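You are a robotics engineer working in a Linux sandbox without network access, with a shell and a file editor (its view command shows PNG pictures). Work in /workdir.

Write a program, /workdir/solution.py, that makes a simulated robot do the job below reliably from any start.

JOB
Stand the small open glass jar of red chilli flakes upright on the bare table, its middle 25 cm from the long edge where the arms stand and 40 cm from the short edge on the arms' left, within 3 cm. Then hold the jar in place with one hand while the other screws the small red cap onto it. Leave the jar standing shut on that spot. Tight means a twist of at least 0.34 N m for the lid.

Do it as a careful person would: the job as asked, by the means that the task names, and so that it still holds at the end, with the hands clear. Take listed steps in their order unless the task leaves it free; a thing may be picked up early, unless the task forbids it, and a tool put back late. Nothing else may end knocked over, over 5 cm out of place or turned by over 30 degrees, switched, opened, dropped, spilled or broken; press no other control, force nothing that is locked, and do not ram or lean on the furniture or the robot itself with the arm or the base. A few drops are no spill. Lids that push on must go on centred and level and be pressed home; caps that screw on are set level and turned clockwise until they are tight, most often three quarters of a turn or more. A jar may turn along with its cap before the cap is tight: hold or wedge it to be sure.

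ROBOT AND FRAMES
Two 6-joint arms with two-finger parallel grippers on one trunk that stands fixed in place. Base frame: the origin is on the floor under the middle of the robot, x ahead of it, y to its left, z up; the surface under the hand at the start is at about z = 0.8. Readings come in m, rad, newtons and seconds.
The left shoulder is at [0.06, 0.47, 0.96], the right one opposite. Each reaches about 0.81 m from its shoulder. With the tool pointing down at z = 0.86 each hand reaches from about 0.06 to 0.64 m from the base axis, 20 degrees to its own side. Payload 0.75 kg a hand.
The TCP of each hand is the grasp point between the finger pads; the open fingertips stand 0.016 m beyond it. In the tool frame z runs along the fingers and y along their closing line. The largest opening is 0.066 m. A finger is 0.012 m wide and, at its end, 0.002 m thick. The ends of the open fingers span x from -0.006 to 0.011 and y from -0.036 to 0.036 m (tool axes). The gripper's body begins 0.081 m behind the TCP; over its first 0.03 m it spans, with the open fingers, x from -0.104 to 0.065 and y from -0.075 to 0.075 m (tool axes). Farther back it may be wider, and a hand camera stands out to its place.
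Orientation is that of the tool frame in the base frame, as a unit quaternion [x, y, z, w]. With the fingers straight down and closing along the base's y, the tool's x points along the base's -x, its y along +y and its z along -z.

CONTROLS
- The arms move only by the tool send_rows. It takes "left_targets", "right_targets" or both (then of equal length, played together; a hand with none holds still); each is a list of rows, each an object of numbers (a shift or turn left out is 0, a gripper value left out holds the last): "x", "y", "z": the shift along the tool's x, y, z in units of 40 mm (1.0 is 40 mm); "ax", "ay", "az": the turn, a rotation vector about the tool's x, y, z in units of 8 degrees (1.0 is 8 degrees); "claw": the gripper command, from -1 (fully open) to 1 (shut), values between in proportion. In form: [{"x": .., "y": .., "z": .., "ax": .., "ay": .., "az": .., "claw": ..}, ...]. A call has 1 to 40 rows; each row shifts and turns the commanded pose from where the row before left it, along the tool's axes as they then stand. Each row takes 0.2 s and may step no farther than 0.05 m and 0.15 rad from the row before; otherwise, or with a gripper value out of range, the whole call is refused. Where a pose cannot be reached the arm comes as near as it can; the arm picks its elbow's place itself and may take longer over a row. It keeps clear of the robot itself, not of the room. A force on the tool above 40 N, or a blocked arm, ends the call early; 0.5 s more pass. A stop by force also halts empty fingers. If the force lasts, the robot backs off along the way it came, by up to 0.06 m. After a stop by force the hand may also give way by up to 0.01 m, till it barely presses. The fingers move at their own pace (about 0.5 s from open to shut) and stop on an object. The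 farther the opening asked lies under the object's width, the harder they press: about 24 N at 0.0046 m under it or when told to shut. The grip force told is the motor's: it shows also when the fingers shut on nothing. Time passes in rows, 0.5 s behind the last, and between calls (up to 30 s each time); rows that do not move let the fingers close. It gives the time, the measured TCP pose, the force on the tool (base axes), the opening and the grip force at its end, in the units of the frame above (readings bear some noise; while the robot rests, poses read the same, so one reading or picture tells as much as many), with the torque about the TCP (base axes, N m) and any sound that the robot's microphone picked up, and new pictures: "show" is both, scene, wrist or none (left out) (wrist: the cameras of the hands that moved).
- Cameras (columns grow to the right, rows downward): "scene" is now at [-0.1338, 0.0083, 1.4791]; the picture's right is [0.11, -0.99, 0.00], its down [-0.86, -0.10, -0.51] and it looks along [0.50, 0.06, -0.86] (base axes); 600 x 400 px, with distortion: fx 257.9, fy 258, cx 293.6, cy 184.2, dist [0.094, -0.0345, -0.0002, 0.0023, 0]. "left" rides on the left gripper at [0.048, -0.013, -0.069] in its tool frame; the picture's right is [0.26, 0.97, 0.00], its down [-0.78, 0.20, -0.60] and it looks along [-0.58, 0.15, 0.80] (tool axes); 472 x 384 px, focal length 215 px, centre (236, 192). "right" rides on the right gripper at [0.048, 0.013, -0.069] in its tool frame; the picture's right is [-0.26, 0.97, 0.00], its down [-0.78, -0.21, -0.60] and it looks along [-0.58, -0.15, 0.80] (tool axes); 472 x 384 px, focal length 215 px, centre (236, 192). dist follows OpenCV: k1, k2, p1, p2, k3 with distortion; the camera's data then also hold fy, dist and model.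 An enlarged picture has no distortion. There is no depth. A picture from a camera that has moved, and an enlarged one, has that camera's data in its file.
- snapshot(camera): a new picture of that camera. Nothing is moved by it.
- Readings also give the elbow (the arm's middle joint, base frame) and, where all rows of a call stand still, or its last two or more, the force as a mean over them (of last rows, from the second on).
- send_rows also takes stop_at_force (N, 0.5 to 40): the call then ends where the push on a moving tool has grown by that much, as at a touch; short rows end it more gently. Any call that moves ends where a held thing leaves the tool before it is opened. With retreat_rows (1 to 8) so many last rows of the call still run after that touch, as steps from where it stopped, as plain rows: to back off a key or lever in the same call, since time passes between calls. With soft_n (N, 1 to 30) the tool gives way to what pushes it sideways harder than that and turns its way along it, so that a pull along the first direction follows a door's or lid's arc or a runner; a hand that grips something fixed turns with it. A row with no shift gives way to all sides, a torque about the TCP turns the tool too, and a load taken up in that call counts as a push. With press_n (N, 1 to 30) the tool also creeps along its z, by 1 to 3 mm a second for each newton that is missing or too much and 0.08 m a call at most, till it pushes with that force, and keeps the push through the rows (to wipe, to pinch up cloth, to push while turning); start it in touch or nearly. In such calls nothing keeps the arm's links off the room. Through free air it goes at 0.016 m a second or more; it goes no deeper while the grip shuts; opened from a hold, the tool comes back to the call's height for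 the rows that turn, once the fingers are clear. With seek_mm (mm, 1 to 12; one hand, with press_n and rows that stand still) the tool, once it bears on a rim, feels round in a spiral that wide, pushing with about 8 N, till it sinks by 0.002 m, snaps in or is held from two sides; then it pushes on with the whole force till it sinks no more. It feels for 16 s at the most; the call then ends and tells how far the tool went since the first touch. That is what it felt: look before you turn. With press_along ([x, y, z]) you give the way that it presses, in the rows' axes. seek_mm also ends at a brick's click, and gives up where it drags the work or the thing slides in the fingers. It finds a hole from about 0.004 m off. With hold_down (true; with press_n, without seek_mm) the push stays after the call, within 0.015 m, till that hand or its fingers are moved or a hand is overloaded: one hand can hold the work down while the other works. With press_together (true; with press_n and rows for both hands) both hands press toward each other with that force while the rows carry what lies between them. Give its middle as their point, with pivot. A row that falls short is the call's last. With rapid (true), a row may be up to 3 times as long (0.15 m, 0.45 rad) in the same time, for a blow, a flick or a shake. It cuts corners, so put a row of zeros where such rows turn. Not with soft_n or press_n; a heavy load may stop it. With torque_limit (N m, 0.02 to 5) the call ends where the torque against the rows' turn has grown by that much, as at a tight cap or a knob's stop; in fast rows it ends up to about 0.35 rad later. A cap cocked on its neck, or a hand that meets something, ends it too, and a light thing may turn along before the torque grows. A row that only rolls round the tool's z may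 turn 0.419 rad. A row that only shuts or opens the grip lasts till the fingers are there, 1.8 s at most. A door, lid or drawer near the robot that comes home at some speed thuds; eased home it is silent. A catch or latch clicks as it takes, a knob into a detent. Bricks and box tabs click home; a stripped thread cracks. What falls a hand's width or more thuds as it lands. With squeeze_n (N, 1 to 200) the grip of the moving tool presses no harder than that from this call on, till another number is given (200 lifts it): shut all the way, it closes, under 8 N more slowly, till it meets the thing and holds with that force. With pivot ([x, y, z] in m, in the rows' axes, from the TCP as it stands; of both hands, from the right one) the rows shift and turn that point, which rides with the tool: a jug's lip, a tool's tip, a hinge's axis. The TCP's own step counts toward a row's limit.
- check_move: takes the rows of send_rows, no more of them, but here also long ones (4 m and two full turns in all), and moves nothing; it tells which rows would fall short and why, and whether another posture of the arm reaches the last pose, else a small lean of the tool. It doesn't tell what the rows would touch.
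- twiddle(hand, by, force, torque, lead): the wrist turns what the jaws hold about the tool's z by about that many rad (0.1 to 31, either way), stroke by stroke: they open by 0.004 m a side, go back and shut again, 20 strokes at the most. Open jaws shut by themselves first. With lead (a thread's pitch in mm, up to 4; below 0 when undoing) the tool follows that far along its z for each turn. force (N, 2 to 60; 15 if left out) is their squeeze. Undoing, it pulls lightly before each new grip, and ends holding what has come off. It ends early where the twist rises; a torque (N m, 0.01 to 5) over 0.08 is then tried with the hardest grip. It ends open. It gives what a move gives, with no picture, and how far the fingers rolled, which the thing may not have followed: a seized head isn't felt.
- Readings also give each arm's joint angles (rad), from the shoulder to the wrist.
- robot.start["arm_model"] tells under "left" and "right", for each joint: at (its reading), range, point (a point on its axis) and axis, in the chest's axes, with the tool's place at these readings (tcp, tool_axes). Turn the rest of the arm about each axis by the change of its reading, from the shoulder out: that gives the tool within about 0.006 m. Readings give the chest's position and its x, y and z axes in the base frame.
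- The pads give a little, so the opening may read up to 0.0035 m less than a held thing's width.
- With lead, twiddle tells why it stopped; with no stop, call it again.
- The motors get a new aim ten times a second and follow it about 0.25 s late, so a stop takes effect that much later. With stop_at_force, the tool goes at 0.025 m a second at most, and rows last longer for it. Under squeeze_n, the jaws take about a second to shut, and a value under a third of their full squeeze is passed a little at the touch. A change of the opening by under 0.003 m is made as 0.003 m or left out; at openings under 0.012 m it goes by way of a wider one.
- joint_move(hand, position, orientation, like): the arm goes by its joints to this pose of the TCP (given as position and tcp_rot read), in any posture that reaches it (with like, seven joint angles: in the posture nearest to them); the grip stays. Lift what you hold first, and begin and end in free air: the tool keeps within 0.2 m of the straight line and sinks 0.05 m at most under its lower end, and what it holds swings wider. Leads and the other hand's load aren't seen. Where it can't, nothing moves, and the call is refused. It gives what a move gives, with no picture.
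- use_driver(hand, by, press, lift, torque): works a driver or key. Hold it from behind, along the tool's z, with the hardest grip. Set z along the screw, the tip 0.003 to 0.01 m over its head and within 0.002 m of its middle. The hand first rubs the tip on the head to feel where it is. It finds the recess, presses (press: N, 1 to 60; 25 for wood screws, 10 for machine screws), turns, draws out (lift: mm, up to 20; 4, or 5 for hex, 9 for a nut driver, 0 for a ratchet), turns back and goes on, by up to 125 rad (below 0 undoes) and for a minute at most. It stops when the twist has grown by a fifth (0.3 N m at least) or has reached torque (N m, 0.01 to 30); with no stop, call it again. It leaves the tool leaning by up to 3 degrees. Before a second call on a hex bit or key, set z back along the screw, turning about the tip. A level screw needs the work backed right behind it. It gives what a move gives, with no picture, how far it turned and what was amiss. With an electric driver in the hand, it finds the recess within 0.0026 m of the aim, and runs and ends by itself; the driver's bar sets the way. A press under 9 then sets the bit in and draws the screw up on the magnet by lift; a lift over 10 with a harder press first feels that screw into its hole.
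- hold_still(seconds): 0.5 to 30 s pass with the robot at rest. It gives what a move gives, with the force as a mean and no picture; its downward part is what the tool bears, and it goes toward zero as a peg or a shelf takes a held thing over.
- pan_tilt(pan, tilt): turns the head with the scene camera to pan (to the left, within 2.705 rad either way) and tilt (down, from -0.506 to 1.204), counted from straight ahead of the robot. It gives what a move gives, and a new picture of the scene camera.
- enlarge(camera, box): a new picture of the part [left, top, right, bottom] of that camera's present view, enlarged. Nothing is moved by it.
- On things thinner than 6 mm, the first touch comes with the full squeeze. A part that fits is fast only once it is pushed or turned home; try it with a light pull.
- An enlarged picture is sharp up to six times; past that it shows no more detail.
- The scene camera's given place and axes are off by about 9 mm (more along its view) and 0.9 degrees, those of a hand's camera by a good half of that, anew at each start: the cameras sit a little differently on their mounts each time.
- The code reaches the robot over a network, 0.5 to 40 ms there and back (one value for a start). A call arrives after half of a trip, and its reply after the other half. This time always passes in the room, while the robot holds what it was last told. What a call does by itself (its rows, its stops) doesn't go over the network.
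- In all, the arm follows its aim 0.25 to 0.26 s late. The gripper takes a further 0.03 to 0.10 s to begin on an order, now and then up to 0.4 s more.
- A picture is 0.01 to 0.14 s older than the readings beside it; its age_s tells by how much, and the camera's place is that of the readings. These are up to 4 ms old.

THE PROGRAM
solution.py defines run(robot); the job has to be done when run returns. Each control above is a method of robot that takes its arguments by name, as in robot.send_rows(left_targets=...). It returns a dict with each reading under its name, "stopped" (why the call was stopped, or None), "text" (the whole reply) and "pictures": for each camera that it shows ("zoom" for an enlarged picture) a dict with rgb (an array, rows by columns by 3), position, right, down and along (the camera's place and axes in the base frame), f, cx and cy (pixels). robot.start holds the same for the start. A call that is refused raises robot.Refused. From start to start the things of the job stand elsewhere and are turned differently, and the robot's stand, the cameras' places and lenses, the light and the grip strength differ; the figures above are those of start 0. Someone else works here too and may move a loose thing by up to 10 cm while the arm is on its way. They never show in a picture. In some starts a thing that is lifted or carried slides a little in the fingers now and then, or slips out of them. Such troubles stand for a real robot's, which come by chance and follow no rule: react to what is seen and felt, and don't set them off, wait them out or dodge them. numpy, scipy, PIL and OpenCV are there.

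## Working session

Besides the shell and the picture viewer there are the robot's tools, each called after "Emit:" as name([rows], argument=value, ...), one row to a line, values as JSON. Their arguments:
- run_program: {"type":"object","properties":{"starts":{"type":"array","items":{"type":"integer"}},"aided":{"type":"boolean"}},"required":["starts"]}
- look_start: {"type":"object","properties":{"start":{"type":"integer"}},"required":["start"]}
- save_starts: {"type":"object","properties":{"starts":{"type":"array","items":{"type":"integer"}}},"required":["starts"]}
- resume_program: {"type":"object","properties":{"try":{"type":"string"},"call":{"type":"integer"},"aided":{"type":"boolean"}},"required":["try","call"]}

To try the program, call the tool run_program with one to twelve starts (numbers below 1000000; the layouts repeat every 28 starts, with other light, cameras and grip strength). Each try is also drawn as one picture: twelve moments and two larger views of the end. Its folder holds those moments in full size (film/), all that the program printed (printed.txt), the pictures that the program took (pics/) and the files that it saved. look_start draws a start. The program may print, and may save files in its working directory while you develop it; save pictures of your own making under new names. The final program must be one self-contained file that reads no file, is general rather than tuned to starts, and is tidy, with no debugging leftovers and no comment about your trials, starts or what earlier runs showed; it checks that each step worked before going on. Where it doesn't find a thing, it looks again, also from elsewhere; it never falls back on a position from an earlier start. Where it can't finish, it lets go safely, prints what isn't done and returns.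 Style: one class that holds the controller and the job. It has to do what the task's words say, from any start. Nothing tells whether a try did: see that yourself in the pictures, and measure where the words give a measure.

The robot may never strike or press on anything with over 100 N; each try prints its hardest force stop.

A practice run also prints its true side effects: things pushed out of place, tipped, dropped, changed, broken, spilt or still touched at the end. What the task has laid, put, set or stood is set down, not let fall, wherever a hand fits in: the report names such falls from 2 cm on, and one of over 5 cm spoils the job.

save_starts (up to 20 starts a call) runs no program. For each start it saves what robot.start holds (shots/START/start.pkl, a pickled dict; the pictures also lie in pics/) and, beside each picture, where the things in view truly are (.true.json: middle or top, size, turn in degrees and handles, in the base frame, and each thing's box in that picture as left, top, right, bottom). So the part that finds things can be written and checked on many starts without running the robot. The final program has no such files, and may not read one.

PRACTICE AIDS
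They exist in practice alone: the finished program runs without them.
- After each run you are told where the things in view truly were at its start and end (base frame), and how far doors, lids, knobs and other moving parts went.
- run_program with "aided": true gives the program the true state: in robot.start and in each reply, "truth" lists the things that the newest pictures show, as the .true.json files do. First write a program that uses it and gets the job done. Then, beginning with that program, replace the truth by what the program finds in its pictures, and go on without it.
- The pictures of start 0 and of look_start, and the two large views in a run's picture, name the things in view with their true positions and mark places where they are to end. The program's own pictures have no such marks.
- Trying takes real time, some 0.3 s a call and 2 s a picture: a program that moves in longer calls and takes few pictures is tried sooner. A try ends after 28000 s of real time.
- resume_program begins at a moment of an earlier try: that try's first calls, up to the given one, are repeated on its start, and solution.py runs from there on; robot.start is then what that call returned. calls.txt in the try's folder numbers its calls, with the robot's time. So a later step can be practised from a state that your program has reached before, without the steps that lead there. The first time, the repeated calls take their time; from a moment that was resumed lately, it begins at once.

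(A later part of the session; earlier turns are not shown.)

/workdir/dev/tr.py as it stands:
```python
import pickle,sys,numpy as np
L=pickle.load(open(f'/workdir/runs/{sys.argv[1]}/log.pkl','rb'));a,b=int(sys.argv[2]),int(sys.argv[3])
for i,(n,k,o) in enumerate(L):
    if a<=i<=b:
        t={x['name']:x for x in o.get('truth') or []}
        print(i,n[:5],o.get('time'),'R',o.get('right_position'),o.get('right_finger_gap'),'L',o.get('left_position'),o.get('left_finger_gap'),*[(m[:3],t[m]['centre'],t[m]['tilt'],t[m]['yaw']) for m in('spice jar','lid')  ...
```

Emit:
run_program(starts=[0,1,3,5,6,7,15,21], aided=true)

```text
start 0: the program ran to its end; ended at 276 s after 227 calls; force stops 0; side effects: none; picture: runs/022_start0/film.png
truly, at the start (base frame, m): spice jar middle [0.39, -0.19, 0.858], turned -90.0 degrees; plank table top [0.77, -0.39, 0.8], turned -90.0 degrees; lid middle [0.35, 0.07, 0.809], turned -90.0 degrees; cereal bowl middle [0.39, -0.19, 0.834], turned -90.0 degrees; onion piece middle [0.64, -0.282, 0.82], turned 49.0 degrees; onion piece middle [0.646, -0.308, 0.822], turned -90.0 degrees; onion piece middle [0.658, -0.259, 0.82], turned 47.0 degrees; onion piece middle [0.659, -0.277, 0.82], turned -90.0 degrees; onion piece middle [0.681, -0.256, 0.82], turned -149.0 degrees; onion piece middle [0.663, -0.381, 0.822], turned -90.0 degrees
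truly, at the end (base frame, m): spice jar middle [0.463, 0.129, 0.85], turned -73.0 degrees; plank table top [0.77, -0.39, 0.8], turned -90.0 degrees; kitchen scale tare button middle [0.524, 0.34, 0.819], slid to -0.0 (shut 0.0, open 0.002); cereal bowl middle [0.39, -0.19, 0.834], turned -90.0 degrees; lid middle [0.463, 0.129, 0.895], turned -2.0 degrees; kitchen scale middle [0.61, 0.395, 0.809], turned -90.0 degrees
truly, parts that move: kitchen scale tare button slides from 0 (shut) to 2 (open) mm: -0 at the start, -0 to -0 on the way, -0 at the end
The jar stands shut on its spot.

start 1: the program ran to its end; ended at 266 s after 215 calls; force stops 0; side effects: none; picture: runs/022_start1/film.png
truly, at the start (base frame, m): spice jar middle [0.39, -0.162, 0.858], turned -90.0 degrees; cereal bowl middle [0.39, -0.162, 0.834], turned -90.0 degrees; lid middle [0.35, 0.07, 0.809], turned -90.0 degrees; onion piece middle [0.64, -0.282, 0.82], turned 49.0 degrees; kitchen scale tare button middle [0.524, 0.34, 0.819], slid to -0.0 (shut 0.0, open 0.002); onion piece middle [0.646, -0.308, 0.822], turned -90.0 degrees; onion piece middle [0.658, -0.259, 0.82], turned 47.0 degrees; onion piece middle [0.659, -0.277, 0.82], turned -90.0 degrees; onion piece middle [0.665, -0.338, 0.83], turned -87.0 degrees; onion piece middle [0.66, -0.342, 0.822], turned -90.0 degrees; onion piece middle [0.681, -0.256, 0.82], turned -149.0 degrees; onion piece middle [0.663, -0.381, 0.822], turned -90.0 degrees; onion piece middle [0.706, -0.249, 0.821], turned -90.0 degrees; onion piece middle [0.69, -0.361, 0.832], turned -91.0 degrees; onion piece middle [0.715, -0.267, 0.83], turned -86.0 degrees; onion piece middle [0.709, -0.326, 0.836], turned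 -92.0 degrees
truly, at the end (base frame, m): spice jar middle [0.465, 0.127, 0.85], turned -84.0 degrees; plank table top [0.77, -0.39, 0.8], turned -90.0 degrees; cereal bowl middle [0.39, -0.162, 0.834], turned -90.0 degrees; lid middle [0.465, 0.127, 0.895], turned 11.0 degrees; kitchen scale middle [0.61, 0.395, 0.809], turned -90.0 degrees
truly, parts that move: kitchen scale tare button slides from 0 (shut) to 2 (open) mm: -0 at the start, -0 to -0 on the way, -0 at the end
The jar stands shut on its spot.

start 3: the program ran to its end; ended at 352 s after 289 calls; force stops 1, the hardest at 40 N; side effects: none; picture: runs/022_start3/film.png
truly, at the start (base frame, m): spice jar middle [0.388, -0.16, 0.858], turned -90.0 degrees; lid middle [0.4, 0.02, 0.809], turned -90.0 degrees; cereal bowl middle [0.388, -0.16, 0.834], turned -90.0 degrees
truly, at the end (base frame, m): spice jar middle [0.471, 0.116, 0.85], turned -78.0 degrees; plank table top [0.82, -0.44, 0.8], turned -90.0 degrees; cereal bowl middle [0.388, -0.16, 0.834], turned -90.0 degrees; lid middle [0.471, 0.116, 0.895], turned -26.0 degrees; kitchen scale tare button middle [0.574, 0.29, 0.819], slid to -0.0 (shut 0.0, open 0.002)
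truly, parts that move: kitchen scale tare button slides from 0 (shut) to 2 (open) mm: -0 at the start, -0 to -0 on the way, -0 at the end
Setback: the jar isn't where it was. Setback: the jar isn't where it was. Setback: the jar isn't where it was. Setback: the jar isn't where it was. Setback: the jar isn't where it was. Setback: the jar isn't where it was. Setback: the jar isn't where it was. Setback: the jar isn't where it was. Not done: standing the jar on its spot, the last check.

start 5: the program ran to its end; ended at 247 s after 192 calls; force stops 0; side effects: none; picture: runs/022_start5/film.png
truly, at the start (base frame, m): spice jar middle [0.39, -0.174, 0.858], turned -90.0 degrees; plank table top [0.77, -0.39, 0.8], turned -90.0 degrees; lid middle [0.35, 0.07, 0.809], turned -90.0 degrees; cereal bowl middle [0.39, -0.174, 0.834], turned -90.0 degrees
truly, at the end (base frame, m): spice jar middle [0.463, 0.129, 0.85], turned -76.0 degrees; plank table top [0.77, -0.39, 0.8], turned -90.0 degrees; kitchen scale tare button middle [0.524, 0.34, 0.819], slid to -0.0 (shut 0.0, open 0.002); cereal bowl middle [0.39, -0.174, 0.834], turned -90.0 degrees; lid middle [0.463, 0.129, 0.897], turned -91.0 degrees; kitchen scale middle [0.61, 0.395, 0.809], turned -90.0 degrees
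truly, parts that move: kitchen scale tare button slides from 0 (shut) to 2 (open) mm: -0 at the start, -0 to -0 on the way, -0 at the end
Setback: the cap isn't seen over the jar. Setback: the jar isn't where it was. Setback: the jar isn't where it was. Setback: the jar isn't where it was. Setback: the jar isn't where it was. Setback: the jar isn't where it was. Setback: the jar isn't where it was. Setback: the jar isn't where it was. Setback: the jar isn't where it was. Not done: screwing it tight, the last check.

start 6: the program ran to its end; ended at 233 s after 182 calls; force stops 0; side effects: none; picture: runs/022_start6/film.png
truly, at the start (base frame, m): spice jar middle [0.44, -0.253, 0.858], turned -90.0 degrees; lid middle [0.4, 0.07, 0.809], turned -90.0 degrees; cereal bowl middle [0.44, -0.253, 0.834], turned -90.0 degrees; onion piece middle [0.69, -0.281, 0.82], turned 49.0 degrees; onion piece middle [0.696, -0.308, 0.822], turned -90.0 degrees; onion piece middle [0.71, -0.277, 0.82], turned -90.0 degrees; onion piece middle [0.708, -0.259, 0.82], turned 47.0 degrees; onion piece middle [0.713, -0.381, 0.822], turned -90.0 degrees; kitchen scale tare button middle [0.574, 0.34, 0.819], slid to -0.0 (shut 0.0, open 0.002); onion piece middle [0.731, -0.255, 0.82], turned -149.0 degrees; onion piece middle [0.74, -0.361, 0.832], turned -91.0 degrees; onion piece middle [0.759, -0.326, 0.836], turned -92.0 degrees; onion piece middle [0.76, -0.344, 0.836], turned -92.0 degrees; onion piece middle [0.756, -0.249, 0.821], turned -90.0 degrees; onion piece middle [0.765, -0.267, 0.83], turned -86.0 degrees
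truly, at the end (base frame, m): spice jar middle [0.462, 0.076, 0.85], turned -61.0 degrees; plank table top [0.82, -0.39, 0.8], turned -90.0 degrees; lid middle [0.449, 0.372, 0.809], turned -92.0 degrees; cereal bowl middle [0.44, -0.253, 0.834], turned -90.0 degrees
truly, parts that move: kitchen scale tare button slides from 0 (shut) to 2 (open) mm: -0 at the start, -0 to -0 on the way, -0 at the end
Setback: the jar slipped out of the fingers. Setback: the jar isn't where it was. Setback: the jar isn't where it was. Setback: the jar isn't where it was. Setback: the jar isn't where it was. Setback: the jar isn't where it was. Setback: the jar isn't where it was. Setback: the jar isn't where it was. Setback: the jar isn't where it was. Not done: standing the jar on its spot, setting the cap on, screwing it tight, the last check.

start 7: the program ran to its end; ended at 259 s after 208 calls; force stops 0; side effects: none; picture: runs/022_start7/film.png
truly, at the start (base frame, m): spice jar middle [0.316, -0.11, 0.858], turned -90.0 degrees; lid middle [0.4, 0.07, 0.809], turned -90.0 degrees; cereal bowl middle [0.316, -0.11, 0.834], turned -90.0 degrees; kitchen scale tare button middle [0.574, 0.34, 0.819], slid to -0.0 (shut 0.0, open 0.002)
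truly, at the end (base frame, m): spice jar middle [0.494, 0.141, 0.85], turned -95.0 degrees; plank table top [0.82, -0.39, 0.8], turned -90.0 degrees; kitchen scale tare button middle [0.574, 0.34, 0.819], slid to -0.0 (shut 0.0, open 0.002); lid middle [0.494, 0.141, 0.895], turned -8.0 degrees
truly, parts that move: kitchen scale tare button slides from 0 (shut) to 2 (open) mm: -0 at the start, -0 to -0 on the way, -0 at the end
The jar stands shut on its spot.

start 15: the program ran to its end; ended at 300 s after 233 calls; force stops 0; side effects: none; picture: runs/022_start15/film.png
truly, at the start (base frame, m): spice jar middle [0.39, -0.061, 0.858], turned -90.0 degrees; lid middle [0.35, 0.07, 0.809], turned -90.0 degrees; cereal bowl middle [0.39, -0.061, 0.834], turned -90.0 degrees
truly, at the end (base frame, m): spice jar middle [0.465, 0.134, 0.85], turned -83.0 degrees; plank table top [0.77, -0.39, 0.8], turned -90.0 degrees; lid middle [0.465, 0.134, 0.895], turned -70.0 degrees; kitchen scale middle [0.61, 0.395, 0.809], turned -90.0 degrees
truly, parts that move: kitchen scale tare button slides from 0 (shut) to 2 (open) mm: -0 at the start, -0 to -0 on the way, -0 at the end
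The jar stands shut on its spot.

start 21: the program ran to its end; ended at 270 s after 221 calls; force stops 0; side effects: none; picture: runs/022_start21/film.png
truly, at the start (base frame, m): spice jar middle [0.44, -0.066, 0.858], turned -90.0 degrees; plank table top [0.82, -0.39, 0.8], turned -90.0 degrees; lid middle [0.4, 0.07, 0.809], turned -90.0 degrees; cereal bowl middle [0.44, -0.066, 0.834], turned -90.0 degrees
truly, at the end (base frame, m): spice jar middle [0.492, 0.143, 0.85], turned -78.0 degrees; plank table top [0.82, -0.39, 0.8], turned -90.0 degrees; lid middle [0.492, 0.143, 0.895], turned -60.0 degrees
truly, parts that move: kitchen scale tare button slides from 0 (shut) to 2 (open) mm: -0 at the start, -0 to -0 on the way, -0 at the end
The jar stands shut on its spot.
```

```bash
cd /workdir; python3 dev/summ.py 022 | cut -c1-420; echo; cut -c1-190 runs/022_start3/out.txt | sed -n '/== seat_cap/,$p' | grep -v '== ' | sed 's/ send at//; s/  */ /g' | awk '/Setback/{n++} n<1' | tail -75 | head -75
```

```text
0 t276 off [ 3. -1.] goalerr [ 4. -7.] lidz 45 bowl 0 gauges 18 settles 1 strokes 4 tw ['0.07', '0.10', '0.09', '0.45', '0.49'] setdowns 2
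1 t265 off [ 5. -3.] goalerr [ 1. -6.] lidz 45 bowl 0 gauges 10 settles 1 strokes 4 tw ['0.20', '0.31', '0.37', '0.45', '0.47'] setdowns 2
3 t352 off [-39.  36.] goalerr [2. 2.] lidz 45 bowl 0 gauges 6 settles 1 strokes 4 tw ['0.11', '0.09', '0.41', '0.47', '0.54'] setdowns 2 #106 lid slid 7(z111,t6) #107 lid slid -7(z111,t5) #165 lid slid 5(z96,t1) #166 lid slid -4(z96,t1) #215 lid moved 18(t2) #219 lid moved 21(t4) !#216 send_rows stopped in row 4 (left hand): the force on the tool passed its limit at 40 N Setback: the jar isn't where it was. Setback:
5 t248 off [ 3. -1.] goalerr [2. 1.] lidz 47 bowl 0 gauges 5 settles 1 strokes 1 tw [] setdowns 2 Setback: the cap isn't seen over the jar. Setback: the jar isn't where it was. Setback: the jar isn't where it was. Setback: the jar isn't where it was. Setback: the jar isn't where it was. Setback: the jar isn't where it was. Setback: the jar isn't where it was. Setback: the jar isn't where it was. Setback: the jar isn'
6 t233 off [-48. -54.] goalerr [-2. -0.] lidz -41 bowl 0 gauges 0 settles 0 strokes 0 tw [] setdowns 3 #64 jar slid 14(z79,t1) #86 jar slid 32(z51,t2) #88 jar slid 29(z50,t0) !#88 send_rows stopped in row 5 (right hand): the held thing left the tool; the commanded po Setback: the jar slipped out of the fingers. Setback: the jar isn't where it was. Setback: the jar isn't where it was. Setback: the jar isn't where it w
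7 t258 off [-16.  11.] goalerr [-4. -1.] lidz 45 bowl 0 gauges 6 settles 1 strokes 4 tw ['0.07', '0.42', '0.37', '0.46', '0.49'] setdowns 2
15 t299 off [5. 4.] goalerr [6. 0.] lidz 45 bowl 0 gauges 8 settles 1 strokes 4 tw ['0.42', '0.44', '0.47', '0.45', '0.57'] setdowns 3 #99 jar slid 41(z52,t8) #106 jar slid -8(z52,t9) #222 lid moved 33(t1) #224 lid moved 34(t1)
21 t269 off [-18.  13.] goalerr [ 5. -1.] lidz 45 bowl 0 gauges 11 settles 1 strokes 4 tw ['0.10', '0.37', '0.41', '0.48', '0.51'] setdowns 2

 drive #126 l [507. 90. 916.7] miss [-0.3 0.4 -3.9] 0.5 F [-15.7, 12.8, 10.4] tw -0.05 rMz -0.02 gap 37.4 el 0.35 t 171.8
 gauge #128 off [ 0.2 -0.1 -11.8] tilts [ 0.1 -0. ] [0.6 0.2] [0.61 1. ] held | truth [ 1. 0. -11.] 0 0 yaw -82.0 -119.0
 drive #129 l [505.7 91.2 905.9] miss [ 0.2 -0.2 0.7] 0.1 F [-17.2, 14.9, 4.0] tw -0.03 rMz -0.06 gap 37.2 el 0.38 t 173.6
 gauge #133 off [ 0.3 0.2 -11.8] tilts [0. 0.] [0.6 0.4] [0.6 1. ] free | truth [ 0. 0. -11.] 0 0 yaw -82.0 -119.0
 drive #134 l [505.8 92. 895.7] miss [-0.9 -0.2 10.4] 1.3 F [-1.8, 1.1, -0.2] tw -0.01 rMz 0.00 gap 48.3 el 0.38 t 180.1
 gauge #136 off [ 0.2 0.2 -12.3] tilts [ 0.1 -0. ] [0.4 0.2] [0.61 0.59] free | truth [ 0. 0. -11.] 0 0 yaw -82.0 -119.0
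 drive #137 l [505.2 92.4 889.1] miss [ 1. -1.3 17.2] 1.9 F [21.2, -18.5, -0.3] tw -0.03 rMz -0.01 gap 48.3 el 0.35 t 182.3
 gauge #139 off [ 0.4 0.2 -11.7] tilts [ 0.1 -0. ] [ 0.8 -0.1] [0.63 0.62] free | truth [ 0. 0. -11.] 0 0 yaw -82.0 -119.0
 drive #140 l [503.9 93.1 888.9] miss [ 2.8 -2.8 17.7] 2.2 F [14.7, -13.1, -3.0] tw 0.01 rMz 0.03 gap 48.3 el 0.37 t 184.1
 gauge #142 off [ 0.1 0.2 -12.1] tilts [ 0. -0.] [0.2 0.4] [0.6 0.62] free | truth [ 0. 0. -11.] 0 0 yaw -82.0 -119.0
 drive #143 l [505.2 92.1 899.2] miss [ 1.2 -1.5 7.3] 0.9 F [-4.8, 4.5, -7.4] tw 0.09 rMz 0.00 gap 48.3 el 0.39 t 186.5
 gauge #145 off [ 0.2 0.1 -12.4] tilts [0.1 0. ] [-0.2 0.5] [0.61 0.62] free | truth [ 0. 0. -11.] 0 0 yaw -82.0 -119.0
 drive #146 l [505.8 91.8 906.2] miss [-0.5 -0.3 0.4] 0.2 F [21.5, -19.6, 1.0] tw -0.02 rMz -0.01 gap 48.3 el 0.37 t 188.6
 drive #148 l [505.2 91.9 905.4] miss [-0.2 -0.2 -1.5] 0.5 F [-17.9, 14.6, 9.3] tw 0.06 rMz -0.04 gap 37.8 el 0.41 t 190.6
 drive #149 l [505.7 91.4 905.8] miss [-0.6 0.6 -2.7] 0.2 F [-4.0, 3.4, 10.5] tw 0.06 rMz 0.01 gap 37.8 el 0.38 t 191.9
 drive #150 l [505.7 91.4 905.6] miss [-0.2 0.1 -2.1] 0.6 F [-8.5, 7.3, 11.0] tw 0.08 rMz -0.05 gap 37.8 el 0.41 t 193.0
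 drive #151 l [506.4 90.6 905.4] miss [-0.9 0.9 -2.2] 0.3 F [-17.5, 15.1, 2.5] tw 0.08 rMz -0.01 gap 37.8 el 0.37 t 194.2
 drive #152 l [506.1 90.6 905.1] miss [ 0.1 0.1 -2. ] 0.5 F [-12.8, 10.2, 12.8] tw 0.07 rMz -0.10 gap 37.8 el 0.40 t 195.5
 drive #153 l [506.5 90.3 905. ] miss [-0.5 0.5 -2.2] 0.3 F [6.3, -5.8, 11.8] tw 0.10 rMz -0.06 gap 37.8 el 0.38 t 196.6
 drive #156 l [504.8 91.2 885.3] miss [ 1.6 -0.9 20.3] 1.8 F [10.6, -9.5, -3.8] tw -0.03 rMz -0.02 gap 47.9 el 0.38 t 201.6
 gauge #158 off [ 0.2 0. -12.9] tilts [ 0. -0.] [-0.4 -0.3] [0.61 0.67] free | truth [ 0. 0. -12.] 0 0 yaw -82.0 157.0
 drive #159 l [506.2 91.5 904.9] miss [ 0.5 -1.4 0.7] 0.5 F [24.4, -21.4, 1.8] tw 0.01 rMz -0.04 gap 47.9 el 0.40 t 204.3
 gauge #161 off [ 0.4 -0.2 -13.1] tilts [ 0.1 -0. ] [-0.2 -0.3] [0.6 0.53] free | truth [ -1. 0. -12.] 0 0 yaw -82.0 157.0
 drive #163 l [505.3 91. 904.5] miss [-0.3 0.3 -2.1] 0.4 F [-20.0, 16.2, 3.0] tw 0.07 rMz 0.04 gap 38.0 el 0.39 t 207.9
 drive #164 l [506.1 90.4 904.4] miss [-1. 0.8 -2.2] 0.4 F [8.1, -8.0, 17.1] tw 0.04 rMz 0.04 gap 38.0 el 0.36 t 209.0
 drive #165 l [507.9 88.8 908. ] miss [-2. 1.7 -5.9] 1.0 F [-10.7, 9.2, 15.3] tw 0.05 rMz -0.11 gap 38.0 el 0.30 t 210.1
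 drive #166 l [506. 90.4 903.6] miss [ 1.8 -1.5 2. ] 0.4 F [-19.6, 16.9, 19.7] tw 0.06 rMz -0.04 gap 38.0 el 0.38 t 211.2
 drive #167 l [506.1 90.3 903.7] miss [-0.3 0.2 -2.4] 0.3 F [-1.6, 1.5, 13.1] tw 0.07 rMz -0.08 gap 38.0 el 0.38 t 212.4
 drive #168 l [506.4 90. 903.7] miss [-0.4 0.4 -2.4] 0.6 F [12.8, -10.8, 19.4] tw 0.11 rMz -0.03 gap 38.0 el 0.36 t 213.5
 drive #169 l [506.3 90. 903.5] miss [-0.1 0.2 -2.1] 0.4 F [12.5, -9.8, 21.1] tw 0.08 rMz -0.11 gap 38.0 el 0.38 t 214.2
 drive #172 l [506.5 90.8 897. ] miss [-1.1 0.1 2.2] 0.3 F [11.1, -9.4, 1.7] tw -0.05 rMz -0.02 gap 48.1 el 0.34 t 219.4
 gauge #174 off [ -0. -0.1 -14.3] tilts [ 0. -0.] [ 0.4 -0.7] [0.6 0.6] free | truth [ 0. 0. -13.] 0 0 yaw -82.0 71.0
 drive #175 l [503.3 93.4 890.4] miss [ 3. -2.9 14.3] 2.1 F [12.6, -10.5, -4.3] tw -0.00 rMz -0.03 gap 48.1 el 0.36 t 221.7
 gauge #177 off [ 0. 0.1 -14. ] tilts [ 0.1 -0. ] [-0. -0.5] [0.6 0.69] free | truth [ 0. 0. -13.] 0 0 yaw -82.0 71.0
 drive #178 l [504.8 92.1 911.2] miss [ 1.1 -1.5 -6.6] 0.4 F [9.7, -9.8, 2.6] tw 0.03 rMz -0.03 gap 48.1 el 0.31 t 223.7
 gauge #180 off [ 0.3 -0.2 -13.7] tilts [ 0.1 -0. ] [-0.2 0.4] [0.61 0.7 ] free | truth [ 0. 0. -13.] 0 0 yaw -82.0 71.0
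 drive #181 l [499.7 96.5 891.2] miss [ 5.7 -5. 13.9] 3.0 F [11.4, -8.7, 18.5] tw 0.04 rMz -0.18 gap 47.7 el 0.35 t 227.9
 gauge #183 off [ -0.2 0.1 -13.8] tilts [0. 0.] [-0.8 0.8] [0.58 0.68] free | truth [ -1. 0. -13.] 1 1 yaw -82.0 72.0
 drive #184 l [504.4 92.3 905.4] miss [ 0.2 -0.4 -0.8] 0.3 F [21.0, -17.7, 0.6] tw -0.03 rMz 0.01 gap 48.1 el 0.35 t 232.8
 drive #186 l [504.8 92.4 904.9] miss [-0.9 0.6 -2. ] 0.1 F [8.6, -9.3, 15.6] tw 0.09 rMz 0.07 gap 37.4 el 0.32 t 235.3
 drive #187 l [505. 92.4 904.5] miss [-0.3 0.2 -2. ] 0.4 F [9.7, -8.2, 25.1] tw 0.03 rMz 0.05 gap 37.4 el 0.34 t 236.4
 drive #188 l [505.3 92.6 904.3] miss [-0.5 -0. -2.1] 0.3 F [9.9, -10.8, 22.1] tw 0.07 rMz 0.05 gap 37.4 el 0.35 t 237.5
 drive #189 l [505.2 92.6 904.1] miss [-0.1 0.1 -2.1] 0.4 F [-7.7, 5.3, 15.1] tw 0.06 rMz -0.07 gap 37.4 el 0.38 t 238.6
 drive #190 l [505.8 92.1 904.1] miss [-0.7 0.7 -2.3] 0.4 F [13.4, -11.9, 17.3] tw 0.11 rMz 0.01 gap 37.4 el 0.34 t 239.8
 drive #191 l [505.3 92. 903.9] miss [ 0.3 0.2 -2.1] 0.3 F [-15.1, 12.7, 11.3] tw 0.09 rMz -0.04 gap 37.4 el 0.37 t 240.9
 drive #194 l [505.1 93.2 899. ] miss [-1.7 0.3 -6.9] 0.3 F [15.3, -13.2, 1.2] tw -0.05 rMz 0.01 gap 48.5 el 0.37 t 246.2
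 gauge #196 off [ 1. 0.7 -14.8] tilts [0.1 0. ] [0.4 0.5] [0.58 0.52] free | truth [ 0. 1. -14.] 1 1 yaw -82.0 -13.0
 drive #197 l [503.8 94.4 914.5] miss [ -1.1 0.3 -10.2] 0.7 F [-5.1, 4.6, -4.8] tw 0.02 rMz -0.01 gap 48.5 el 0.33 t 249.1
 gauge #199 off [ 0.6 0.7 -14.6] tilts [0.1 0. ] [1.4 0.9] [0.59 0.74] free | truth [ 0. 1. -14.] 1 1 yaw -82.0 -13.0
 drive #200 l [496.4 100.3 891.4] miss [ 5.3 -3.9 12.4] 2.5 F [-11.0, 10.8, 7.4] tw 0.00 rMz -0.17 gap 48.1 el 0.36 t 253.6
 gauge #202 off [ 0.1 0.7 -14.8] tilts [0. 0.1] [0.2 1.6] [0.58 0.66] free | truth [ 0. 2. -14.] 1 1 yaw -82.0 -13.0
 drive #203 l [500.9 96.6 908.6] miss [ 0.6 -0.9 -4.9] 0.3 F [24.5, -20.2, 2.2] tw 0.01 rMz 0.04 gap 48.5 el 0.39 t 258.4
 gauge #205 off [ 0.2 0.6 -14.7] tilts [0.1 0. ] [0.7 1.5] [0.6 0.59] free | truth [ 1. 1. -14.] 1 1 yaw -82.0 -13.0
 drive #206 l [500.6 96.1 895.6] miss [0.5 0.2 8.3] 0.5 F [-0.8, 1.2, 3.1] tw -0.09 rMz 0.07 gap 48.5 el 0.41 t 262.0
 drive #208 l [502.3 95.1 895.5] miss [-1.3 1.1 -2.1] 1.6 F [-13.8, 11.2, 8.2] tw 0.41 rMz -0.23 gap 37.4 el 0.32 t 264.5
 drive #209 l [501.6 95.4 893.2] miss [ 0.6 -0.1 0. ] 1.3 F [6.3, -6.6, 22.6] tw 0.47 rMz -0.24 gap 37.4 el 0.34 t 265.7
 drive #210 l [502.5 95. 895.2] miss [-1.1 0.6 -4.4] 2.1 F [-13.6, 12.0, 13.3] tw 0.54 rMz -0.43 gap 37.4 el 0.34 t 266.4
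 gauge #212 off [ 0.5 -0.2 -14.9] tilts [ 0. -0.] [0.5 0.5] [0.59 0.7 ] held | truth [ 0. 0. -14.] 0 0 yaw -82.0 -31.0
 drive #215 l [477.4 117.9 899.8] miss [-4.4 2.1 -6.5] 1.7 F [-6.0, 5.7, -9.4] tw -0.06 rMz 0.02 gap 65.9 el 0.33 t 271.2
 !#216 send_rows stopped in row 4 (left hand): the force on the tool passed its limit at 40 N (the readings are from after the stop); the commanded pose is now the measured one
 drive #216 l [473.9 121.1 903. ] miss [-10.9 6.9 97. ] 9.7 F [-22.5, 18.8, -3.4] tw 0.06 rMz 0.06 gap 65.9 el 0.42 t 272.4
 drive #217 l [460.6 130.8 998.3] miss [ 2.4 -2.8 1.7] 0.9 F [26.2, -22.2, 8.3] tw -0.02 rMz 0.08 gap 65.9 el 0.67 t 274.1
 drive #218 l [ 325.6 443.8 1142.8] miss [ 4.4 -1.9 -2.8] 1.6 F [10.2, -2.1, 10.4] tw 0.05 rMz 0.06 gap 65.9 el 1.60 t 278.0
 drive #221 r [441.5 136.2 953.2] miss [ 21.9 -14.2 -8.2] 3.0 F [7.8, 12.4, -8.1] rMz -0.07 gap 65.9 el 1.28 t 282.9
 drive #222 r [ 415.3 94.4 1005.9] miss [ 20. -13.7 -5.9] 3.4 F [10.2, 16.5, -4.4] rMz -0.03 gap 65.9 el 1.53 t 284.3
 drive #223 r join at [ 327.5 -445.3 1142.7] miss [ 2.5 3.6 -2.7] 1.0 F [13.2, 1.5, 7.6] rMz -0.01 gap 65.9 el 1.58 t 287.4
 locate #225 jar shares [0.76 0.76 0.76] foot [469.8 119.9 801.2] tilt [0. 0.] -truth [-1.1 3.9 1.2] (tilt 0)
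 locate #226 cap shares [1. 1. 1.] foot [469.9 119.9 886.2] tilt [ 0.8 -0.1] -truth [-0.9 3.9 0.2] (tilt 0)
 locate #228 jar shares [0.76 0.76 0.75] foot [470.6 120.1 800.2] tilt [0. 0.] -truth [-0.3 4.1 0.2] (tilt 0)
 spot [497.2 93. 800. ] bowl [ 0.386 -0.154 0.8 ] room 12.9
 drive #229 r join at [454.6 82.8 985.3] miss [-6.8 4.5 -3.1] 1.9 F [-8.8, -14.3, 4.1] rMz 0.05 gap 65.9 el 1.47 t 291.1
 drive #230 r [450. 83.8 981.1] miss [-2.2 3.5 1.1] 1.5 F [2.8, 3.1, 3.9] rMz -0.04 gap 65.9 el 1.48 t 291.8
 drive #231 r [448.9 87.2 983.5] miss [-1.1 0.1 -1.3] 0.7 F [-9.2, -12.9, 2.6] rMz -0.04 gap 65.9 el 1.47 t 292.6
 look #232 right unplaced change [-0. 0.3 -0.5] [-0. -0.2 0.2] play 
 locate #232 jar shares [0. 0.]
```

```bash
cd /workdir; f(){ cut -c1-190 runs/$1/out.txt | awk -v a=$2 -v b=$3 '{if(match($0,/#[0-9]+/)){n=substr($0,RSTART+1,RLENGTH-1)+0}; if(n>=a&&n<=b)print}' | sed 's/ send at//; s/  */ /g'; }; f 022_start6 83 90; python3 dev/tr.py 022_start6 84 89 | cut -c1-150| sed 's/L \[.*\] 0.0[0-9]* (.spi//'; f 022_start15 96 122;  python3 dev/tr.py 022_start15 97 113 | sed 's/L \[[^]]*\] 0.0[0-9]* (.spi//' | cut -c1-100
```

```text
 locate #83 jar shares [0.51 0.51] foot [451. 52. 801.9] tilt [-0. 0.] -truth [-3. -1. 1.9] (tilt 0) tcp-foot [-1.8 -1.4 61.3] gap 66.0
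== shut jar #83 t 125.9
 locate #85 jar shares [0.54 0.54 0.53] foot [450.3 51.7 802. ] tilt [-0. 0.] -truth [-2.8 -1.3 2. ] (tilt 0) tcp-foot [-1.4 -1.7 61.5] gap 41.1
 drive #86 r [446.6 50.3 896.7] miss [ 2.2 -0.2 4.7] 0.9 F [10.4, 12.1, -12.1] rMz -0.01 gap 30.9 el 1.64 t 130.9
 locate #87 jar shares [0.48 0.47 0.47] foot [447.3 51. 801.4] tilt [0.5 0.7] -truth [-3.3 -1.4 0.4] (tilt 2) tcp-foot [-0.8 -0.7 95.2] gap 30.9
== set_down jar #87 t 131.6
 !#88 send_rows stopped in row 5 (right hand): the held thing left the tool; the commanded pose is now the measured one
Setback: the jar slipped out of the fingers.
== regroup #88 t 134.2
 drive #89 l [444.5 369.2 833. ] miss [4. 0.5 2.9] 0.9 F [-13.8, 5.2, 0.7] tw -0.05 rMz 0.06 gap 37.1 el 1.87 t 135.1
84 send_ 127.4 R [0.4824, 0.0239, 0.8637] 0.0411 ', [0.453, 0.053, 0.85], 0, -58.0) ('lid', [0.45, 0.368, 0.834
85 send_ 128.2 R [0.4824, 0.0239, 0.8637] 0.0411 ', [0.453, 0.053, 0.85], 0, -58.0) ('lid', [0.45, 0.368, 0.834
86 send_ 130.9 R [0.479, 0.0253, 0.8969] 0.0309 ', [0.451, 0.053, 0.851], 2, -59.0) ('lid', [0.45, 0.368, 0.834
87 send_ 131.6 R [0.4788, 0.0253, 0.8969] 0.0309 ', [0.451, 0.053, 0.851], 2, -59.0) ('lid', [0.45, 0.368, 0.83
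88 send_ 134.2 R [0.5042, 0.0741, 0.9252] 0.0 ', [0.463, 0.076, 0.85], 0, -61.0) ('lid', [0.45, 0.368, 0.834], 
89 send_ 135.1 R [0.5042, 0.074, 0.925] 0.0 ', [0.462, 0.076, 0.85], 0, -61.0) ('lid', [0.448, 0.369, 0.823], 2,
 locate #96 jar shares [0.46 0.46 0.45] foot [315.9 135. 801.6] tilt [-0. -0.] -truth [5.8 0.9 0.6] (tilt 0) tcp-foot [-0. -1. 62.6] gap 41.0
 drive #97 r [314.1 134. 896.3] miss [ 1.7 -0.1 5.1] 0.7 F [6.9, 14.5, -11.6] rMz 0.03 gap 41.0 el 1.62 t 141.6
 locate #98 jar shares [0.49 0.49 0.49] foot [314.4 134.3 834.1] tilt [-0.2 0.5] -truth [6.3 0.7 0.1] (tilt 1) tcp-foot [-0.2 -0.5 62.6] gap 41.0
== set_down jar #98 t 142.3
 drive #99 r [464.5 137.7 906.1] miss [ 4.2 -3.3 -5.5] 1.0 F [-12.0, -15.8, 7.2] rMz 0.06 gap 32.2 el 1.19 t 146.3
 drive #100 r [465.3 137.5 905.8] miss [ 3.4 -3.1 -5.2] 1.3 F [-12.1, -12.3, 8.9] rMz 0.01 gap 32.2 el 1.18 t 147.1
 drive #101 r [466.9 137.3 905.8] miss [ 1.8 -2.8 -5.2] 1.5 F [-12.3, -14.4, 8.4] rMz 0.04 gap 32.2 el 1.18 t 147.8
 drive #102 r [466.3 137.7 905.7] miss [ 2.4 -3.3 -5.1] 0.8 F [0.2, 8.5, 9.9] rMz -0.01 gap 32.2 el 1.18 t 148.6
 drive #103 r [467.5 136.8 905.8] miss [ 1.2 -2.3 -5.2] 0.9 F [6.3, 12.7, 10.5] rMz 0.10 gap 32.3 el 1.18 t 149.3
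 locate #104 jar shares [0.22 0.04 0.04]
 locate #104 jar shares [0.21 0.21 0.21]
 drive #105 r [474.6 141.4 904.5] miss [ -5.9 -6.9 -43.9] 5.0 F [-9.1, -10.7, 22.6] rMz 0.11 gap 32.4 el 1.14 t 154.3
 drive #106 r [468.6 140.8 896.2] miss [ 0.1 -6.4 -39.6] 4.1 F [3.6, 12.1, 19.3] rMz 0.00 gap 33.4 el 1.16 t 155.7
 drive #107 r [467.5 141.2 895.6] miss [ 1.2 -6.8 -43. ] 4.1 F [-2.3, 1.9, 26.2] rMz 0.09 gap 32.4 el 1.16 t 156.5
 locate #108 jar shares [0.25 0.25 0.23] foot [471.4 146.3 807.5] tilt [-1.4 -3.8] -truth [11.2 2. 5.4] (tilt 9) tcp-foot [-4.1 -5. 88. ] gap 32.3
 locate #108 jar shares [0.31 0.27 0.27] foot [456.1 135.6 803.4] tilt [7.9 4.9] -truth [ 4. -1.1 0.8] (tilt 9) tcp-foot [11.2 5.8 92. ] gap 32.3
 drive #109 r [468.8 130.3 913.8] miss [-1.8 6. 12.4] 2.0 F [11.8, 19.1, -9.6] rMz 0.01 gap 32.0 el 1.20 t 162.3
 drive #110 r [466.3 135. 920.6] miss [0.6 1.3 5.6] 1.3 F [0.3, 0.7, -9.0] rMz -0.01 gap 32.0 el 1.19 t 163.3
 locate #111 jar shares [0.47 0.45 0.45] foot [464.5 136.6 829.3] tilt [1.2 0. ] -truth [4.6 1.6 2.3] (tilt 4) tcp-foot [ 1.7 -1.5 91.8] gap 32.0
 drive #112 r [470.8 135.8 895.1] miss [-2. -1.9 -5.3] 1.0 F [-11.3, -14.4, 9.9] rMz -0.02 gap 32.0 el 1.17 t 167.9
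 drive #113 r [471.2 135.1 894.9] miss [-2.4 -1.2 -9.1] 1.7 F [2.6, 3.1, 11.1] rMz 0.12 gap 32.0 el 1.18 t 169.1
 drive #114 r [469.9 135.9 895. ] miss [ -1.1 -1.9 -13.1] 1.6 F [1.3, 1.8, 11.7] rMz -0.06 gap 32.0 el 1.18 t 170.0
 locate #115 jar shares [0.44 0.43 0.43] foot [470.8 138.8 804.1] tilt [-0.6 -1.4] -truth [5.3 1.6 3.1] (tilt 4) tcp-foot [-1. -2.9 90.9] gap 32.0
== hold_jar #117 t 174.7
 drive #118 r [468.6 138.3 859.6] miss [ 2.2 0.5 10.4] 0.6 F [-11.9, -19.1, 5.6] rMz 0.01 gap 66.0 el 1.14 t 175.8
 drive #119 r [471.3 139.1 873.5] miss [-0.4 -0.3 -3.5] 0.9 F [1.9, 2.5, -8.3] rMz 0.06 gap 66.0 el 1.14 t 177.0
 look #120 right unplaced change [0.2 0. 0.4] [ 0. -0. -0.] play 
 locate #120 jar shares [0.47 0.47] foot [467.6 134.6 800.6] tilt [ 0. -0.] -truth [4.6 0.6 0.6] (tilt 0) tcp-foot [ 3.9 4.5 73.4] gap 66.0
 drive #121 r [470.3 132.2 859.2] miss [-2.8 2.4 3.4] 0.7 F [3.3, 4.2, 4.8] rMz 0.02 gap 66.0 el 1.17 t 180.1
 drive #122 r [468.1 133.4 860.6] miss [-0.5 1.2 2. ] 0.2 F [10.3, 11.9, -10.1] rMz 0.04 gap 66.0 el 1.17 t 181.6
97 send_ 141.6 R [0.3172, 0.1291, 0.8905] 0.041 ', [0.308, 0.134, 0.883], 1, -72.0) ('lid', [0.399, 
98 send_ 142.3 R [0.3173, 0.1289, 0.8908] 0.041 ', [0.308, 0.134, 0.884], 1, -72.0) ('lid', [0.399, 
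99 send_ 146.3 R [0.4672, 0.1324, 0.9] 0.0322 ', [0.455, 0.14, 0.852], 8, -81.0) ('lid', [0.399, 0.3
100 send_ 147.1 R [0.4681, 0.1324, 0.8997] 0.0322 ', [0.456, 0.14, 0.852], 8, -81.0) ('lid', [0.399,
101 send_ 147.8 R [0.4696, 0.1321, 0.8997] 0.0322 ', [0.457, 0.139, 0.852], 8, -82.0) ('lid', [0.399
102 send_ 148.6 R [0.4691, 0.1326, 0.8996] 0.0322 ', [0.457, 0.139, 0.852], 7, -81.0) ('lid', [0.399
103 send_ 149.3 R [0.4702, 0.1316, 0.8996] 0.0323 ', [0.458, 0.139, 0.852], 8, -82.0) ('lid', [0.399
104 send_ 150.0 R [0.4701, 0.1316, 0.8996] 0.0323 ', [0.458, 0.139, 0.852], 8, -82.0) ('lid', [0.399
105 send_ 154.3 R [0.4776, 0.1367, 0.8982] 0.0324 ', [0.462, 0.141, 0.852], 13, -82.0) ('lid', [0.39
106 send_ 155.7 R [0.4716, 0.1359, 0.89] 0.0334 ', [0.459, 0.14, 0.852], 9, -80.0) ('lid', [0.399, 0
107 send_ 156.5 R [0.4706, 0.1364, 0.8894] 0.0324 ', [0.459, 0.141, 0.852], 9, -79.0) ('lid', [0.399
108 send_ 157.3 R [0.4704, 0.1365, 0.8893] 0.0323 ', [0.459, 0.141, 0.852], 9, -79.0) ('lid', [0.399
109 send_ 162.3 R [0.4712, 0.125, 0.9077] 0.032 ', [0.463, 0.129, 0.87], 5, -77.0) ('lid', [0.399, 0
110 send_ 163.3 R [0.4691, 0.1299, 0.9144] 0.032 ', [0.461, 0.135, 0.876], 5, -77.0) ('lid', [0.399,
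111 send_ 164.0 R [0.469, 0.1299, 0.915] 0.032 ', [0.461, 0.135, 0.877], 4, -77.0) ('lid', [0.399, 0
112 send_ 167.9 R [0.4735, 0.1306, 0.889] 0.032 ', [0.465, 0.136, 0.851], 4, -78.0) ('lid', [0.399, 
113 send_ 169.1 R [0.4739, 0.1299, 0.8888] 0.032 ', [0.466, 0.135, 0.851], 4, -78.0) ('lid', [0.399,
```

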